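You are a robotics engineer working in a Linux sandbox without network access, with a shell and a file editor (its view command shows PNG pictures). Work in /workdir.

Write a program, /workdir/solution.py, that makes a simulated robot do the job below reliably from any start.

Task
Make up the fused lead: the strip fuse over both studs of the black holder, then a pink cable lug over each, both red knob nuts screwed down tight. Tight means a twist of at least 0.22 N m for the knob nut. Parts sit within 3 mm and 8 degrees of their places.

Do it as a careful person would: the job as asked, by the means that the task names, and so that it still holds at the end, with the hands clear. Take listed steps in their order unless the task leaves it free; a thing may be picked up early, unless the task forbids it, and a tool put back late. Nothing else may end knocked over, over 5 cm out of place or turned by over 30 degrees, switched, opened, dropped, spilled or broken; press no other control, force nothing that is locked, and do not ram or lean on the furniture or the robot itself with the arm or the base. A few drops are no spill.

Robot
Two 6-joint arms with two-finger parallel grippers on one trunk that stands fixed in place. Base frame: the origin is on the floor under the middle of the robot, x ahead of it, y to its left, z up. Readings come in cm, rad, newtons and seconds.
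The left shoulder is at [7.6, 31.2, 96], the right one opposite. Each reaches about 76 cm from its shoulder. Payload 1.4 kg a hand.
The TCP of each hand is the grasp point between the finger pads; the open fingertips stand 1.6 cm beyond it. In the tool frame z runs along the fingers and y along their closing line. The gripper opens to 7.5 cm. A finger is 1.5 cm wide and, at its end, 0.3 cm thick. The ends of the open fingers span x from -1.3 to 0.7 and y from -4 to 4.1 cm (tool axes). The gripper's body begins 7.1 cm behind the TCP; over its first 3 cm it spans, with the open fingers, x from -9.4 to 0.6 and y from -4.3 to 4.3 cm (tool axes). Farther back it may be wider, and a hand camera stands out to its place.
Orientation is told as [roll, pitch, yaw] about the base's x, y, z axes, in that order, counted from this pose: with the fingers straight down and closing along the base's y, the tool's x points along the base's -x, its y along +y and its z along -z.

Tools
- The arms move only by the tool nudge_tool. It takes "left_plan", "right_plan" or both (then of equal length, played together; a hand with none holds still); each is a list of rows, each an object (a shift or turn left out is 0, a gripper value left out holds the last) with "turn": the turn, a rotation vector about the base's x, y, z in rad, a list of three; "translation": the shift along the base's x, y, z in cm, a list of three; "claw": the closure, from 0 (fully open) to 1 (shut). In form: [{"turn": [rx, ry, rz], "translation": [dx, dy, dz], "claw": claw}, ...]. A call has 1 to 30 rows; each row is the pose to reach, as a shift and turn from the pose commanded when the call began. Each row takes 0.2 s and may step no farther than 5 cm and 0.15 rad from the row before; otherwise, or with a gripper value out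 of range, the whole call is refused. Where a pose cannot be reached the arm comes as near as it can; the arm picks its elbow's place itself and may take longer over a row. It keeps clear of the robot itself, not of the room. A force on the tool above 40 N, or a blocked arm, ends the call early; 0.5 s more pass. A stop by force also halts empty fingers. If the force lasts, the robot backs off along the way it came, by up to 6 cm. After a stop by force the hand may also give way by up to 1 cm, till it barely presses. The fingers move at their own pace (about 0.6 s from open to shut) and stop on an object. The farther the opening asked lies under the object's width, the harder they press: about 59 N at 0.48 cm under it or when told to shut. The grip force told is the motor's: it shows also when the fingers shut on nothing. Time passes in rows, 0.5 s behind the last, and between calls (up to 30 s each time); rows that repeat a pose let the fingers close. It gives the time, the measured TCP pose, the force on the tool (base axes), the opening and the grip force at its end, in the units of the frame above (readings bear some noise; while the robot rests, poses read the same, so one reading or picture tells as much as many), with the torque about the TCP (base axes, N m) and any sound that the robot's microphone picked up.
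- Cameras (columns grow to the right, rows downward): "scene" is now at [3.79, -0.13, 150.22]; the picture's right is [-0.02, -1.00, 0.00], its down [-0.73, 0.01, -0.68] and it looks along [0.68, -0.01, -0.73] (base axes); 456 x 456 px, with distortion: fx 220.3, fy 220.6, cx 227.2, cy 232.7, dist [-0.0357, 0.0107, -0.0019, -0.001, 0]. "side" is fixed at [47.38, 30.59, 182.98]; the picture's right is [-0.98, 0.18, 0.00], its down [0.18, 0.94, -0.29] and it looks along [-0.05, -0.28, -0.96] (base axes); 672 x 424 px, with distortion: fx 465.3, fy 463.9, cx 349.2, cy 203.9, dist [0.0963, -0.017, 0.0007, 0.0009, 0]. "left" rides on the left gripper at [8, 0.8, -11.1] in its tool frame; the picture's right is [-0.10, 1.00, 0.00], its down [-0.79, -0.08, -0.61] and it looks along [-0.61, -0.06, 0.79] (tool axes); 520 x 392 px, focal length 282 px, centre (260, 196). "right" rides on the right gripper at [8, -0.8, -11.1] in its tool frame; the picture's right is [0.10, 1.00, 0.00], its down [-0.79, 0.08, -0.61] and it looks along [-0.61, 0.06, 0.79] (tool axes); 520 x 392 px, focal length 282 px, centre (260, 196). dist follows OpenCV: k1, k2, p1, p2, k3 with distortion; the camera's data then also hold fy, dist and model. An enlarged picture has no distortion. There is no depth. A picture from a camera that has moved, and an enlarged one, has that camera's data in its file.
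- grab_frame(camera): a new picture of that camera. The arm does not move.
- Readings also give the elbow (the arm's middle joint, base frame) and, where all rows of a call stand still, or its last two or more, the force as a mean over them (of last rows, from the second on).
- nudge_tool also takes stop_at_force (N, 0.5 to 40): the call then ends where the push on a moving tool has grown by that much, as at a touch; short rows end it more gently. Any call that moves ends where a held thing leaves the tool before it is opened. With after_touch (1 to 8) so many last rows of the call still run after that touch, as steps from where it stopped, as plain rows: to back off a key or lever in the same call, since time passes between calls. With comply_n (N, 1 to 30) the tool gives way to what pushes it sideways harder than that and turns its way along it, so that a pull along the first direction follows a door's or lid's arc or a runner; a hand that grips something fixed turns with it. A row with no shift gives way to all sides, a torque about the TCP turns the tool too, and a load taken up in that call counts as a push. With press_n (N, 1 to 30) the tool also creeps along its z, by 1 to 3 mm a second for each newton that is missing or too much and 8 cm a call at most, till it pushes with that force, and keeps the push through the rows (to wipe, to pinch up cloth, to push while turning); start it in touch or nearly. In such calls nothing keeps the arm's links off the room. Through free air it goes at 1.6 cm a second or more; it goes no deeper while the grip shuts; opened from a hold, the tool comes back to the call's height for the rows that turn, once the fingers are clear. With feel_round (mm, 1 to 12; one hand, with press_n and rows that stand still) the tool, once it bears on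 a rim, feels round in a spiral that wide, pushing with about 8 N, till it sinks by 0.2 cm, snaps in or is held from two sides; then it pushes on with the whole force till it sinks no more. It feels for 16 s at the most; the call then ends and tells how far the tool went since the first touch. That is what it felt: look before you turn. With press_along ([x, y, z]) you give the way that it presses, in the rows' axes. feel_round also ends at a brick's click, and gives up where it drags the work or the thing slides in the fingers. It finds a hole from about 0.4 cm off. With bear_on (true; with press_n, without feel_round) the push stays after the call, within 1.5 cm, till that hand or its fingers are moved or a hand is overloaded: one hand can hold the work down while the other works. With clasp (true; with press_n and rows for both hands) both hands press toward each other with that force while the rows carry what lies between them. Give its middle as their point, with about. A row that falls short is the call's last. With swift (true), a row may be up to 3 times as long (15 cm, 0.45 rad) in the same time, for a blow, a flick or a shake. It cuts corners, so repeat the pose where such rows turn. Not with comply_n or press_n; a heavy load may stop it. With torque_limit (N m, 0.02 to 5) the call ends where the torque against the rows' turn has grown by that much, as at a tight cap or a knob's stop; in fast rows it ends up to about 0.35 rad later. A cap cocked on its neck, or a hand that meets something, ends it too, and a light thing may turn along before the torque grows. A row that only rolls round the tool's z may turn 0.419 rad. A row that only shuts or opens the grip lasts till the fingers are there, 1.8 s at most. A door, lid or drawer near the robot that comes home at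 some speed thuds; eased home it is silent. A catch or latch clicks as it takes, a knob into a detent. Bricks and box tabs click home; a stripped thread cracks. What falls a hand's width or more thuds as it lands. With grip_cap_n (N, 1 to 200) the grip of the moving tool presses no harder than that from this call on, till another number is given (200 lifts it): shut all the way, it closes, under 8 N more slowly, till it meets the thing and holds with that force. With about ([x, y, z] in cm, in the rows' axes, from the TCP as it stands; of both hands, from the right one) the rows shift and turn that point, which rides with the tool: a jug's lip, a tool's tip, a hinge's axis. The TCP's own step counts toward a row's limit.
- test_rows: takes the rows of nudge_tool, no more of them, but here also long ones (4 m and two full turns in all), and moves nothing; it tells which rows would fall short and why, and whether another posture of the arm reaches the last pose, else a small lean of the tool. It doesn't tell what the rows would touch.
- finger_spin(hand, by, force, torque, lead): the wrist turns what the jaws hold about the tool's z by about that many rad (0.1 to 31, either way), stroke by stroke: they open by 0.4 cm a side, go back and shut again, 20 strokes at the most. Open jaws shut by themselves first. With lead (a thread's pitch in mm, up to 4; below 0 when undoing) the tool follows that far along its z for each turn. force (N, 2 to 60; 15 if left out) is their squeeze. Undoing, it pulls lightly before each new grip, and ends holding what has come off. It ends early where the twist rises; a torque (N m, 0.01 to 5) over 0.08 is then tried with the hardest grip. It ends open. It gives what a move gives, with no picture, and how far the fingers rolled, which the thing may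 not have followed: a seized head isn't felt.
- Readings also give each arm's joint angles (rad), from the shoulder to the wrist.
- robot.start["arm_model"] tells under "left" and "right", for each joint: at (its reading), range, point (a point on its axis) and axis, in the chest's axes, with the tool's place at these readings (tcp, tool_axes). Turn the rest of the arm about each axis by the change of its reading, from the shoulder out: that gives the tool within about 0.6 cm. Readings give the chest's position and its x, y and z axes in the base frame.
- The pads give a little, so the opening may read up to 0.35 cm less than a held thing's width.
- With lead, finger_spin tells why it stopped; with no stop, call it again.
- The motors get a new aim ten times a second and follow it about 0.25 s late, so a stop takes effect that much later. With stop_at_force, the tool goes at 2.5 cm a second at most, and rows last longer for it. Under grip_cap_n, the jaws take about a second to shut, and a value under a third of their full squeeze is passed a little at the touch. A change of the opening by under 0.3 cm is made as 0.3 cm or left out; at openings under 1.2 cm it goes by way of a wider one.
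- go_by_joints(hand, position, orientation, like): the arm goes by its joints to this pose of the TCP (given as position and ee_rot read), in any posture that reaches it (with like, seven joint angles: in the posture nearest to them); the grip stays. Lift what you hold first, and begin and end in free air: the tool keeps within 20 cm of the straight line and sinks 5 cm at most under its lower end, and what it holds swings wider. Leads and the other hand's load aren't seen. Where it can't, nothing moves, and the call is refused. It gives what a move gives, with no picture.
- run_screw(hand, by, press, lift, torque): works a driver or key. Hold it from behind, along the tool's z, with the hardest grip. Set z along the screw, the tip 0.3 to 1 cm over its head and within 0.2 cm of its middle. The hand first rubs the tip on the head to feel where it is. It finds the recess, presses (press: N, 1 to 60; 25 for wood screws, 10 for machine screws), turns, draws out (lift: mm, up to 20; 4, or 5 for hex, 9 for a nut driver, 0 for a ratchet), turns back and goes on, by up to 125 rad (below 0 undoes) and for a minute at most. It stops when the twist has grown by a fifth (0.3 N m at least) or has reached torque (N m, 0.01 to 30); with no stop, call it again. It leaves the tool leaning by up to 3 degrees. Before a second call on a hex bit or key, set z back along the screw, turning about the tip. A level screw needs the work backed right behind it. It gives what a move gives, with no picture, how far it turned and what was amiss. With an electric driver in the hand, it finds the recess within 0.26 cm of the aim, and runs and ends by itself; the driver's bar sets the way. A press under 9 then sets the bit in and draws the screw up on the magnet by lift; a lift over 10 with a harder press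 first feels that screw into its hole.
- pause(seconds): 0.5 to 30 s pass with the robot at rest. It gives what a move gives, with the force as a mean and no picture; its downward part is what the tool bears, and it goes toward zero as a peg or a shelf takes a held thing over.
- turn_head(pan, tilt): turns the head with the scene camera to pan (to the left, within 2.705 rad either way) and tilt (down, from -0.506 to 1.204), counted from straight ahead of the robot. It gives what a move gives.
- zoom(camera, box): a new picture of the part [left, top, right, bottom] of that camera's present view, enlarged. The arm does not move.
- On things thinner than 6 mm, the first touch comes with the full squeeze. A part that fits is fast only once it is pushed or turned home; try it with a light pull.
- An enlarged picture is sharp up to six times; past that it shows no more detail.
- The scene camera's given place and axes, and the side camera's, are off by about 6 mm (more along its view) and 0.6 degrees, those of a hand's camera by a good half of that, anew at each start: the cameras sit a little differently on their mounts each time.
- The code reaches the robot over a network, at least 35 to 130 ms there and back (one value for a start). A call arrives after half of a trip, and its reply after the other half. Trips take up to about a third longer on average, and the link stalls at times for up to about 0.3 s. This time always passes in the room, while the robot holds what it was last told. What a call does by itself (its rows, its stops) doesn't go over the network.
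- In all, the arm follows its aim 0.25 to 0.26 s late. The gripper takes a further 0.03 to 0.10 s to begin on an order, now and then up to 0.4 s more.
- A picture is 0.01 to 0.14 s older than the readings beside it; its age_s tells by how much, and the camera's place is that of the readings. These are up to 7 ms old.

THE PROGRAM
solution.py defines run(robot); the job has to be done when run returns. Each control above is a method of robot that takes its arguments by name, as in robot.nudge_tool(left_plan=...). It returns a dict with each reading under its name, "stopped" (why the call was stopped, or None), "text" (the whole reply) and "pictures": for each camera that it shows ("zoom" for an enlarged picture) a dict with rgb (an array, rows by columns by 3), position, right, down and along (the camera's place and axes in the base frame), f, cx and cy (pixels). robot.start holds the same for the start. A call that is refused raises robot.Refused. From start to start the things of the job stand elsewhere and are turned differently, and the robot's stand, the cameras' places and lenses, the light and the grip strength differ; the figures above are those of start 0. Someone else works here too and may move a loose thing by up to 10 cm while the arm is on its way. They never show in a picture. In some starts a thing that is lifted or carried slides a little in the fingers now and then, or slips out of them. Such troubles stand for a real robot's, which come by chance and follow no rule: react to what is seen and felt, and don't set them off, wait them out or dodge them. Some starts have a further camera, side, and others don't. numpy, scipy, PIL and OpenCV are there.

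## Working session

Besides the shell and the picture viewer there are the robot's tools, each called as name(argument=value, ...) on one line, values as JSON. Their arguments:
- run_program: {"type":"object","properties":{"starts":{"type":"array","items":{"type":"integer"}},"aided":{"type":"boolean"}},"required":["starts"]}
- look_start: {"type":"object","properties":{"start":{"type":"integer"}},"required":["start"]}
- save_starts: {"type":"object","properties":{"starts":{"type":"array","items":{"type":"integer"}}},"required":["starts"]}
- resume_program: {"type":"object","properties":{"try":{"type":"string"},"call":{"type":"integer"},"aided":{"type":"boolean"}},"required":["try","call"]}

Start 0 reads:
time: 0.0
left_position: [25.26, 47.86, 101.14]
left_ee_rot: [0.009, 0.002, 0.009]
left_force: [-0.2, -0.2, 1.4]
left_wrist_torque: [0.02, 0.02, 0.03]
left_finger_gap: 7.5
left_gripper_force: 0.0
left_joint angles: [-0.644, 0.096, 0.0, 1.6, 1.442, 1.58, -0.635]
left_elbow: [9.6, 32.7, 122.31]
right_position: [25.09, -10.27, 101.46]
right_ee_rot: [0.014, 0.003, 0.009]
right_force: [-0.3, -0.5, -0.5]
right_wrist_torque: [-0.02, 0.01, -0.03]
right_finger_gap: 7.5
right_gripper_force: 0.0
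right_joint angles: [0.693, 0.134, 0.0, 1.545, 1.457, 1.559, 0.684]
right_elbow: [10.3, -26.48, 122.19]
chest position: [0.02, -0.0, 95.99]
chest axes: [[1.0, 0.0, 0.0], [0.0, 1.0, 0.0], [0.0, 0.0, 1.0]]
head pan, tilt: [-0.016, 0.817]
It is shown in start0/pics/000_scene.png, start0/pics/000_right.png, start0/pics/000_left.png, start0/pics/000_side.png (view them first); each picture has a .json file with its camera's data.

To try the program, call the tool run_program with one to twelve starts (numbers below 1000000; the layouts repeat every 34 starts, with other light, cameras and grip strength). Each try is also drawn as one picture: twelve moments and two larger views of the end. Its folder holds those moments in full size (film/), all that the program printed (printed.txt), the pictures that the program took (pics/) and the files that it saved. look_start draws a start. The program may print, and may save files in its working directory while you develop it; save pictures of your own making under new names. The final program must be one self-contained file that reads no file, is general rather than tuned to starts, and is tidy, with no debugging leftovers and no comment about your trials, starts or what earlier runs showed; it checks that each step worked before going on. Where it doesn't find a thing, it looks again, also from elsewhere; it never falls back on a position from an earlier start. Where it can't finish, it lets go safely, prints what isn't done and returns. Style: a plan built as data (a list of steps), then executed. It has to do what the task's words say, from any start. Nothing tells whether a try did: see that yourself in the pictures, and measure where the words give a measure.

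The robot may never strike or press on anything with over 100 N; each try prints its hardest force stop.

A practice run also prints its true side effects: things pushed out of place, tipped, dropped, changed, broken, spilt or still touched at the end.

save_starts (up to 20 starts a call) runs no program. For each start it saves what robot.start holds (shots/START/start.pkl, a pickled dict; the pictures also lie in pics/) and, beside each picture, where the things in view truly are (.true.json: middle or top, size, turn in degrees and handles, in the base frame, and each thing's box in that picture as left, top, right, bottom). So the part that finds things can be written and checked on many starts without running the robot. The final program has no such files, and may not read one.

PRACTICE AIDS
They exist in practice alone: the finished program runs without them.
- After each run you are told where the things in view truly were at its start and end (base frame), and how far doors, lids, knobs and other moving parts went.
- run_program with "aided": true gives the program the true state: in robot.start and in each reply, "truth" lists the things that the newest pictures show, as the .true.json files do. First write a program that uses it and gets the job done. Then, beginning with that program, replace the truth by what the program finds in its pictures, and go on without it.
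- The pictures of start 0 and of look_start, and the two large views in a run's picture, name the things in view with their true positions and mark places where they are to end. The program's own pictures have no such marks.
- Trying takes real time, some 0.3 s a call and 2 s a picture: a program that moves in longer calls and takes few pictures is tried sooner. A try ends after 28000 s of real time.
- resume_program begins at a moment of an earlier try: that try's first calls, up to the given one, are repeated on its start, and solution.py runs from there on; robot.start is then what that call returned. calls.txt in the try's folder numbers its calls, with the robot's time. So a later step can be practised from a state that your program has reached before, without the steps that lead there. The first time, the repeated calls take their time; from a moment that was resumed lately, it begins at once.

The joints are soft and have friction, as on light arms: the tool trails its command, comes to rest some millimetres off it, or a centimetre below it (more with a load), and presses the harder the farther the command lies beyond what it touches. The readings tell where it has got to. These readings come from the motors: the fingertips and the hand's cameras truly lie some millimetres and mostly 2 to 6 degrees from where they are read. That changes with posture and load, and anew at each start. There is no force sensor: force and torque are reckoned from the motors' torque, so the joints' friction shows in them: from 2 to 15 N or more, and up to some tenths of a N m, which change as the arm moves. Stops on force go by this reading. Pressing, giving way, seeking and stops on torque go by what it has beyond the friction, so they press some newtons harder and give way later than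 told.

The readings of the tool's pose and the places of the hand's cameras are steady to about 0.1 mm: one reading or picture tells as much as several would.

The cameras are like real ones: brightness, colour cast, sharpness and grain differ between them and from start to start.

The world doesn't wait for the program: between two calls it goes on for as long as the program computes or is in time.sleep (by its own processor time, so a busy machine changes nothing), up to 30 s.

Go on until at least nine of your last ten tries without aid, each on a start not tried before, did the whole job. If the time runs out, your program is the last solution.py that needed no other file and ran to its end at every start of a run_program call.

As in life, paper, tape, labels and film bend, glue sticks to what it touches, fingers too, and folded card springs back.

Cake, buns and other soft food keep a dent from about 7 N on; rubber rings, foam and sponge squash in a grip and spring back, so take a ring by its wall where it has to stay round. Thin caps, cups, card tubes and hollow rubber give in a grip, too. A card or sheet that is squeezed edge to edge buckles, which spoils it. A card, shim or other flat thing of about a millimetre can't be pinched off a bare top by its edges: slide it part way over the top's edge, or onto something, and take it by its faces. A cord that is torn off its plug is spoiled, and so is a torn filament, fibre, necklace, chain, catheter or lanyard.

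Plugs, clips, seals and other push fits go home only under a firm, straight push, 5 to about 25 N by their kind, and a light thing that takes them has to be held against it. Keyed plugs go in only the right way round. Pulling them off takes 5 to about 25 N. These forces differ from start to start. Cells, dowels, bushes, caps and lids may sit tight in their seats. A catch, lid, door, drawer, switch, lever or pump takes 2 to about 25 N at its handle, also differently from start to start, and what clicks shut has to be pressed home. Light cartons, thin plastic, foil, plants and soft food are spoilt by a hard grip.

```bash
cd /workdir && ls -laR . | head -50 && cat start0/pics/*.json
```

```text
.:
total 16
drwxr-xr-x  4 agent agent 4096 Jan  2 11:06 .
drwxr-xr-x 22 root  root  4096 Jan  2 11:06 ..
drwxr-xr-x  2 agent agent 4096 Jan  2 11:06 pics
drwxr-xr-x  3 agent agent 4096 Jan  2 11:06 start0

./pics:
total 8
drwxr-xr-x 2 agent agent 4096 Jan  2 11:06 .
drwxr-xr-x 4 agent agent 4096 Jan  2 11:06 ..

./start0:
total 12
drwxr-xr-x 3 agent agent 4096 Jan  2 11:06 .
drwxr-xr-x 4 agent agent 4096 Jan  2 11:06 ..
drwxr-xr-x 2 agent agent 4096 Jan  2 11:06 pics

./start0/pics:
total 1332
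drwxr-xr-x 2 agent agent   4096 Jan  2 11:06 .
drwxr-xr-x 3 agent agent   4096 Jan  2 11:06 ..
-rw-r--r-- 1 agent agent    193 Jan  1  1970 000_left.json
-rw-r--r-- 1 agent agent 293770 Jan  1  1970 000_left.png
-rw-r--r-- 1 agent agent    196 Jan  1  1970 000_right.json
-rw-r--r-- 1 agent agent 305590 Jan  1  1970 000_right.png
-rw-r--r-- 1 agent agent    275 Jan  1  1970 000_scene.json
-rw-r--r-- 1 agent agent 316014 Jan  1  1970 000_scene.png
-rw-r--r-- 1 agent agent    270 Jan  1  1970 000_side.json
-rw-r--r-- 1 agent agent 414907 Jan  1  1970 000_side.png
{"position": [17.29, 48.49, 112.25], "right": [0.0886, 0.996, 0.0076], "down": [0.79, -0.075, 0.6085], "along": [0.6067, -0.0479, -0.7934], "f": 282.2, "cx": 260.0, "cy": 196.0, "age_s": 0.036}{"position": [17.03, -11.25, 112.56], "right": [-0.1064, 0.9942, 0.0142], "down": [0.7895, 0.0757, 0.609], "along": [0.6045, 0.0759, -0.7931], "f": 282.2, "cx": 260.0, "cy": 196.0, "age_s": 0.044}{"position": [3.79, -0.13, 150.22], "right": [-0.0156, -0.9999, 0.0], "down": [-0.7289, 0.0114, -0.6846], "along": [0.6845, -0.0107, -0.7289], "f": 220.3, "cx": 227.2, "cy": 232.7, "fy": 220.6, "dist": [-0.0357, 0.0107, -0.0019, -0.001, 0], "model": "radial", "age_s": 0.033}{"position": [47.38, 30.59, 182.98], "right": [-0.983, 0.1833, 0.0], "down": [0.1755, 0.9411, -0.2889], "along": [-0.053, -0.284, -0.9574], "f": 465.3, "cx": 349.2, "cy": 203.9, "fy": 463.9, "dist": [0.0963, -0.017, 0.0007, 0.0009, 0], "model": "radial", "age_s": 0.094}
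```

View /workdir/start0/pics/000_scene.png

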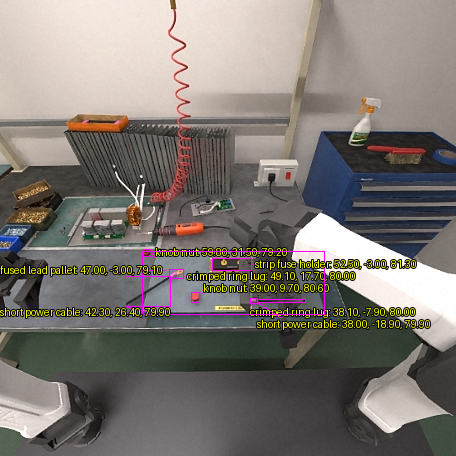

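View /workdir/start0/pics/000_right.png

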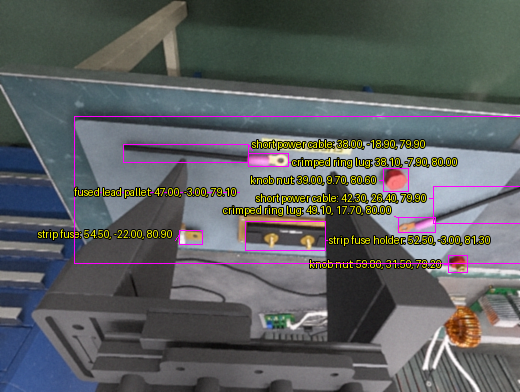

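View /workdir/start0/pics/000_left.png

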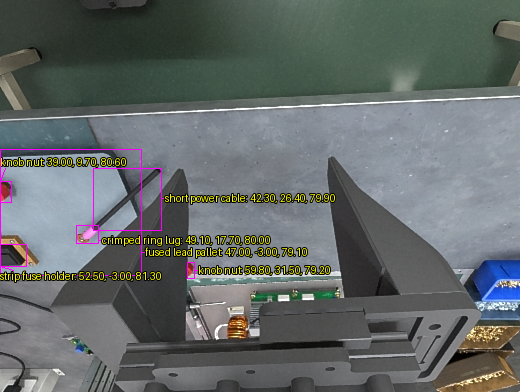

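View /workdir/start0/pics/000_side.png

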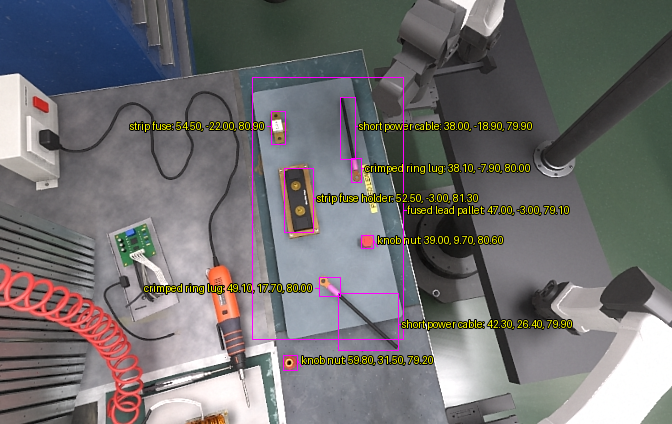

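save_starts(starts=[0,1,2,3,4,5,6,7,8,9,10,11,12,13,14,15,16,17,18,19])

```text
shots/0: start.pkl, pics/000_scene.true.json, pics/000_right.true.json, pics/000_left.true.json, pics/000_side.true.json
shots/1: start.pkl, pics/000_scene.true.json, pics/000_right.true.json, pics/000_left.true.json, pics/000_side.true.json
shots/2: start.pkl, pics/000_scene.true.json, pics/000_right.true.json, pics/000_left.true.json, pics/000_side.true.json
shots/3: start.pkl, pics/000_scene.true.json, pics/000_right.true.json, pics/000_left.true.json, pics/000_side.true.json
shots/4: start.pkl, pics/000_scene.true.json, pics/000_right.true.json, pics/000_left.true.json, pics/000_side.true.json
shots/5: start.pkl, pics/000_scene.true.json, pics/000_right.true.json, pics/000_left.true.json, pics/000_side.true.json
shots/6: start.pkl, pics/000_scene.true.json, pics/000_right.true.json, pics/000_left.true.json, pics/000_side.true.json
shots/7: start.pkl, pics/000_scene.true.json, pics/000_right.true.json, pics/000_left.true.json, pics/000_side.true.json
shots/8: start.pkl, pics/000_scene.true.json, pics/000_right.true.json, pics/000_left.true.json, pics/000_side.true.json
shots/9: start.pkl, pics/000_scene.true.json, pics/000_right.true.json, pics/000_left.true.json, pics/000_side.true.json
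shots/10: start.pkl, pics/000_scene.true.json, pics/000_right.true.json, pics/000_left.true.json, pics/000_side.true.json
shots/11: start.pkl, pics/000_scene.true.json, pics/000_right.true.json, pics/000_left.true.json, pics/000_side.true.json
shots/12: start.pkl, pics/000_scene.true.json, pics/000_right.true.json, pics/000_left.true.json, pics/000_side.true.json
shots/13: start.pkl, pics/000_scene.true.json, pics/000_right.true.json, pics/000_left.true.json, pics/000_side.true.json
shots/14: start.pkl, pics/000_scene.true.json, pics/000_right.true.json, pics/000_left.true.json, pics/000_side.true.json
shots/15: start.pkl, pics/000_scene.true.json, pics/000_right.true.json, pics/000_left.true.json, pics/000_side.true.json
shots/16: start.pkl, pics/000_scene.true.json, pics/000_right.true.json, pics/000_left.true.json, pics/000_side.true.json
shots/17: start.pkl, pics/000_scene.true.json, pics/000_right.true.json, pics/000_left.true.json, pics/000_side.true.json
shots/18: start.pkl, pics/000_scene.true.json, pics/000_right.true.json, pics/000_left.true.json, pics/000_side.true.json
shots/19: start.pkl, pics/000_scene.true.json, pics/000_right.true.json, pics/000_left.true.json, pics/000_side.true.json
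```

```bash
cd /workdir && ls -R shots | head -40; nproc; free -g; python3 -c "import cv2, scipy, numpy; print(cv2.__version__, scipy.__version__, numpy.__version__)"; pip list 2>/dev/null | head -50
```

```text
shots:
0
1
10
11
12
13
14
15
16
17
18
19
2
3
4
5
6
7
8
9

shots/0:
pics
start.pkl

shots/0/pics:
000_left.json
000_left.png
000_left.true.json
000_right.json
000_right.png
000_right.true.json
000_scene.json
000_scene.png
000_scene.true.json
000_side.json
000_side.png
000_side.true.json

2
               total        used        free      shared  buff/cache   available
Mem:               3           0           3           0           0           3
Swap:              0           0           0
4.12.0 1.16.1 2.3.5
```

save_starts(starts=[20,21,22,23,24,25,26,27,28,29,30,31,32,33])

```text
shots/20: start.pkl, pics/000_scene.true.json, pics/000_right.true.json, pics/000_left.true.json, pics/000_side.true.json
shots/21: start.pkl, pics/000_scene.true.json, pics/000_right.true.json, pics/000_left.true.json, pics/000_side.true.json
shots/22: start.pkl, pics/000_scene.true.json, pics/000_right.true.json, pics/000_left.true.json, pics/000_side.true.json
shots/23: start.pkl, pics/000_scene.true.json, pics/000_right.true.json, pics/000_left.true.json, pics/000_side.true.json
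shots/24: start.pkl, pics/000_scene.true.json, pics/000_right.true.json, pics/000_left.true.json, pics/000_side.true.json
shots/25: start.pkl, pics/000_scene.true.json, pics/000_right.true.json, pics/000_left.true.json, pics/000_side.true.json
shots/26: start.pkl, pics/000_scene.true.json, pics/000_right.true.json, pics/000_left.true.json, pics/000_side.true.json
shots/27: start.pkl, pics/000_scene.true.json, pics/000_right.true.json, pics/000_left.true.json, pics/000_side.true.json
shots/28: start.pkl, pics/000_scene.true.json, pics/000_right.true.json, pics/000_left.true.json, pics/000_side.true.json
shots/29: start.pkl, pics/000_scene.true.json, pics/000_right.true.json, pics/000_left.true.json, pics/000_side.true.json
shots/30: start.pkl, pics/000_scene.true.json, pics/000_right.true.json, pics/000_left.true.json, pics/000_side.true.json
shots/31: start.pkl, pics/000_scene.true.json, pics/000_right.true.json, pics/000_left.true.json, pics/000_side.true.json
shots/32: start.pkl, pics/000_scene.true.json, pics/000_right.true.json, pics/000_left.true.json, pics/000_side.true.json
shots/33: start.pkl, pics/000_scene.true.json, pics/000_right.true.json, pics/000_left.true.json, pics/000_side.true.json
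```

```bash
cd /workdir && cat shots/0/pics/000_side.true.json; echo; python3 -c "
import pickle
d=pickle.load(open('shots/0/start.pkl','rb'))
for k,v in d.items():
    if k=='pictures':
        for c,p in v.items(): print(c,{a:(b.shape if a=='rgb' else b) for a,b in p.items()})
    else: print(k,repr(v))
"; python3 -m pip list 2>/dev/null; python3 --version; which gcc g++ cc
```

```text
{"time_s": 0.0, "things": [{"name": "strip fuse", "centre": [54.5, -22.0, 80.9], "size": [8.4, 2.3, 1.4], "yaw": -90.0, "tilt": 0, "foot_top_z": [80.2, 81.6], "box": [271, 111, 285, 144]}, {"name": "crimped ring lug", "centre": [38.1, -7.9, 80.0], "size": [5.5, 2.0, 1.3], "yaw": -91.0, "tilt": 0, "foot_top_z": [79.4, 80.7], "box": [351, 158, 361, 182]}, {"name": "crimped ring lug", "centre": [49.1, 17.7, 80.0], "size": [5.5, 2.0, 1.3], "yaw": 128.0, "tilt": 0, "foot_top_z": [79.4, 80.7], "box": [319, 277, 340, 296]}, {"name": "knob nut", "centre": [59.8, 31.5, 79.2], "size": [2.9, 2.9, 2.4], "yaw": 141.0, "tilt": 180, "foot_top_z": [78.0, 80.4], "box": [283, 355, 297, 370]}, {"name": "knob nut", "centre": [39.0, 9.7, 80.6], "size": [2.9, 2.9, 2.4], "yaw": 112.0, "tilt": 0, "foot_top_z": [79.4, 81.8], "box": [361, 235, 373, 248]}, {"name": "short power cable", "centre": [38.0, -18.9, 79.9], "corners": [[37.8, -27.2, 79.8], [38.1, -10.7, 80.0], [38.1, -10.7, 80.0], [37.8, -27.2, 79.8]], "top_z": 80.0, "box": [340, 97, 355, 159]}, {"name": "fused lead pallet", "centre": [47.0, -3.0, 79.1], "size": [60.0, 25.0, 2.3], "yaw": -90.0, "tilt": 0, "foot_top_z": [78.0, 80.3], "box": [252, 77, 403, 339]}, {"name": "short power cable", "centre": [42.3, 26.4, 79.9], "corners": [[47.4, 19.9, 80.0], [37.2, 32.9, 79.7], [37.2, 32.9, 79.7], [47.4, 19.9, 80.0]], "top_z": 80.0, "box": [338, 293, 398, 350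]}, {"name": "strip fuse holder", "centre": [52.5, -3.0, 81.3], "size": [14.6, 4.4, 3.9], "yaw": -90.0, "tilt": 0, "foot_top_z": [79.4, 83.3], "box": [284, 168, 313, 232]}]}
stopped None
text 'time: 0.0\nleft_position: [25.26, 47.86, 101.14]\nleft_ee_rot: [0.009, 0.002, 0.009]\nleft_force: [-0.2, -0.2, 1.4]\nleft_wrist_torque: [0.02, 0.02, 0.03]\nleft_finger_gap: 7.5\nleft_gripper_force: 0.0\nleft_joint angles: [-0.644, 0.096, 0.0, 1.6, 1.442, 1.58, -0.635]\nleft_elbow: [9.6, 32.7, 122.31]\nright_position: [25.09, -10.27, 101.46]\nright_ee_rot: [0.014, 0.003, 0.009]\nright_force: [-0.3, -0.5, -0.5]\nright_wrist_torque: [-0.02, 0.01, -0.03]\nright_finger_gap: 7.5\nright_gripper_force: 0.0\nright_joint angles: [0.693, 0.134, 0.0, 1.545, 1.457, 1.559, 0.684]\nright_elbow: [10.3, -26.48, 122.19]\nchest position: [0.02, -0.0, 95.99]\nchest axes: [[1.0, 0.0, 0.0], [0.0, 1.0, 0.0], [0.0, 0.0, 1.0]]\nhead pan, tilt: [-0.016, 0.817]'
time 0.0
left_position [25.26, 47.86, 101.14]
left_ee_rot [0.009, 0.002, 0.009]
left_force [-0.2, -0.2, 1.4]
left_wrist_torque [0.02, 0.02, 0.03]
left_finger_gap 7.5
left_gripper_force 0.0
left_joint angles [-0.644, 0.096, 0.0, 1.6, 1.442, 1.58, -0.635]
left_elbow [9.6, 32.7, 122.31]
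right_position [25.09, -10.27, 101.46]
right_ee_rot [0.014, 0.003, 0.009]
right_force [-0.3, -0.5, -0.5]
right_wrist_torque [-0.02, 0.01, -0.03]
right_finger_gap 7.5
right_gripper_force 0.0
right_joint angles [0.693, 0.134, 0.0, 1.545, 1.457, 1.559, 0.684]
right_elbow [10.3, -26.48, 122.19]
chest position [0.02, -0.0, 95.99]
chest axes [[1.0, 0.0, 0.0], [0.0, 1.0, 0.0], [0.0, 0.0, 1.0]]
head pan, tilt [-0.016, 0.817]
scene {'position': array([ 3.7900e+00, -1.3000e-01,  1.5022e+02]), 'right': array([-0.0156, -0.9999,  0.    ]), 'down': array([-0.7289,  0.0114, -0.6846]), 'along': array([ 0.6845, -0.0107, -0.7289]), 'f': 220.3, 'cx': 227.2, 'cy': 232.7, 'fy': 220.6, 'dist': array([-0.0357,  0.0107, -0.0019, -0.001 ,  0.    ]), 'model': 'radial', 'age_s': 0.033, 'rgb': (456, 456, 3)}
right {'position': array([ 17.03, -11.25, 112.56]), 'right': array([-0.1064,  0.9942,  0.0142]), 'down': array([0.7895, 0.0757, 0.609 ]), 'along': array([ 0.6045,  0.0759, -0.7931]), 'f': 282.2, 'cx': 260.0, 'cy': 196.0, 'age_s': 0.044, 'rgb': (392, 520, 3)}
left {'position': array([ 17.29,  48.49, 112.25]), 'right': array([0.0886, 0.996 , 0.0076]), 'down': array([ 0.79  , -0.075 ,  0.6085]), 'along': array([ 0.6067, -0.0479, -0.7934]), 'f': 282.2, 'cx': 260.0, 'cy': 196.0, 'age_s': 0.036, 'rgb': (392, 520, 3)}
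side {'position': array([ 47.38,  30.59, 182.98]), 'right': array([-0.983 ,  0.1833,  0.    ]), 'down': array([ 0.1755,  0.9411, -0.2889]), 'along': array([-0.053 , -0.284 , -0.9574]), 'f': 465.3, 'cx': 349.2, 'cy': 203.9, 'fy': 463.9, 'dist': array([ 0.0963, -0.017 ,  0.0007,  0.0009,  0.    ]), 'model': 'radial', 'age_s': 0.094, 'rgb': (424, 672, 3)}
arm_model {'left': {'at': [-0.64368, 0.09652, 0.0, 1.60047, 1.44182, 1.57882, -0.6346], 'range': [[-2.58309, 3.01942], [-1.53589, 2.05949], [0.0, 0.0], [0.03491, 3.05433], [-1.53589, 1.53589], [0.03491, 3.10669], [-2.05949, 2.05949]], 'point': [[6.0, 30.0, -4.09], [7.6, 31.2, 0.0], [7.6, 31.2, 0.0], [9.64, 32.72, 26.28], [29.68, 47.76, 29.15], [32.86, 50.15, 21.76], [29.69, 47.81, 18.22]], 'axis': [[0.0, 0.0, -1.0], [-0.6001, 0.7999, 0.0], [0.0, 0.0, 0.0], [-0.6001, 0.7999, 0.0], [-0.6001, 0.7999, 0.0], [0.7999, 0.6001, 0.0029], [0.0025, -0.0082, 1.0]], 'slides': [False, False, False, False, False, False, False], 'tcp': [25.26, 47.87, 5.13], 'tool_axes': [[-1.0, -0.0089, 0.0025], [-0.0089, 0.9999, 0.0082], [-0.0025, 0.0082, -1.0]]}, 'right': {'at': [0.6929, 0.13509, 0.0, 1.54392, 1.45718, 1.55788, 0.68399], 'range': [[-2.58309, 3.01942], [-1.53589, 2.05949], [0.0, 0.0], [0.03491, 3.05433], [-1.53589, 1.53589], [0.03491, 3.10669], [-2.05949, 2.05949]], 'point': [[6.0, -30.0, -4.09], [7.54, -28.72, 0.0], [7.54, -28.72, 0.0], [10.27, -26.45, 26.16], [29.51, -10.48, 29.48], [32.58, -7.93, 22.1], [29.53, -10.41, 18.55]], 'axis': [[0.0, 0.0, 1.0], [-0.6387, 0.7694, 0.0], [0.0, 0.0, 0.0], [-0.6387, 0.7694, 0.0], [-0.6387, 0.7694, 0.0], [-0.7694, -0.6387, -0.0055], [-0.004, 0.0134, -0.9999]], 'slides': [False, False, False, False, False, False, False], 'tcp': [25.08, -10.27, 5.47], 'tool_axes': [[-1.0, -0.009, 0.0039], [-0.0089, 0.9999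, 0.0135], [-0.004, 0.0134, -0.9999]]}}
Python 3.13.15which: no gcc in (/usr/local/sbin:/usr/local/bin:/usr/sbin:/usr/bin:/sbin:/bin)
which: no g++ in (/usr/local/sbin:/usr/local/bin:/usr/sbin:/usr/bin:/sbin:/bin)
which: no cc in (/usr/local/sbin:/usr/local/bin:/usr/sbin:/usr/bin:/sbin:/bin)
```

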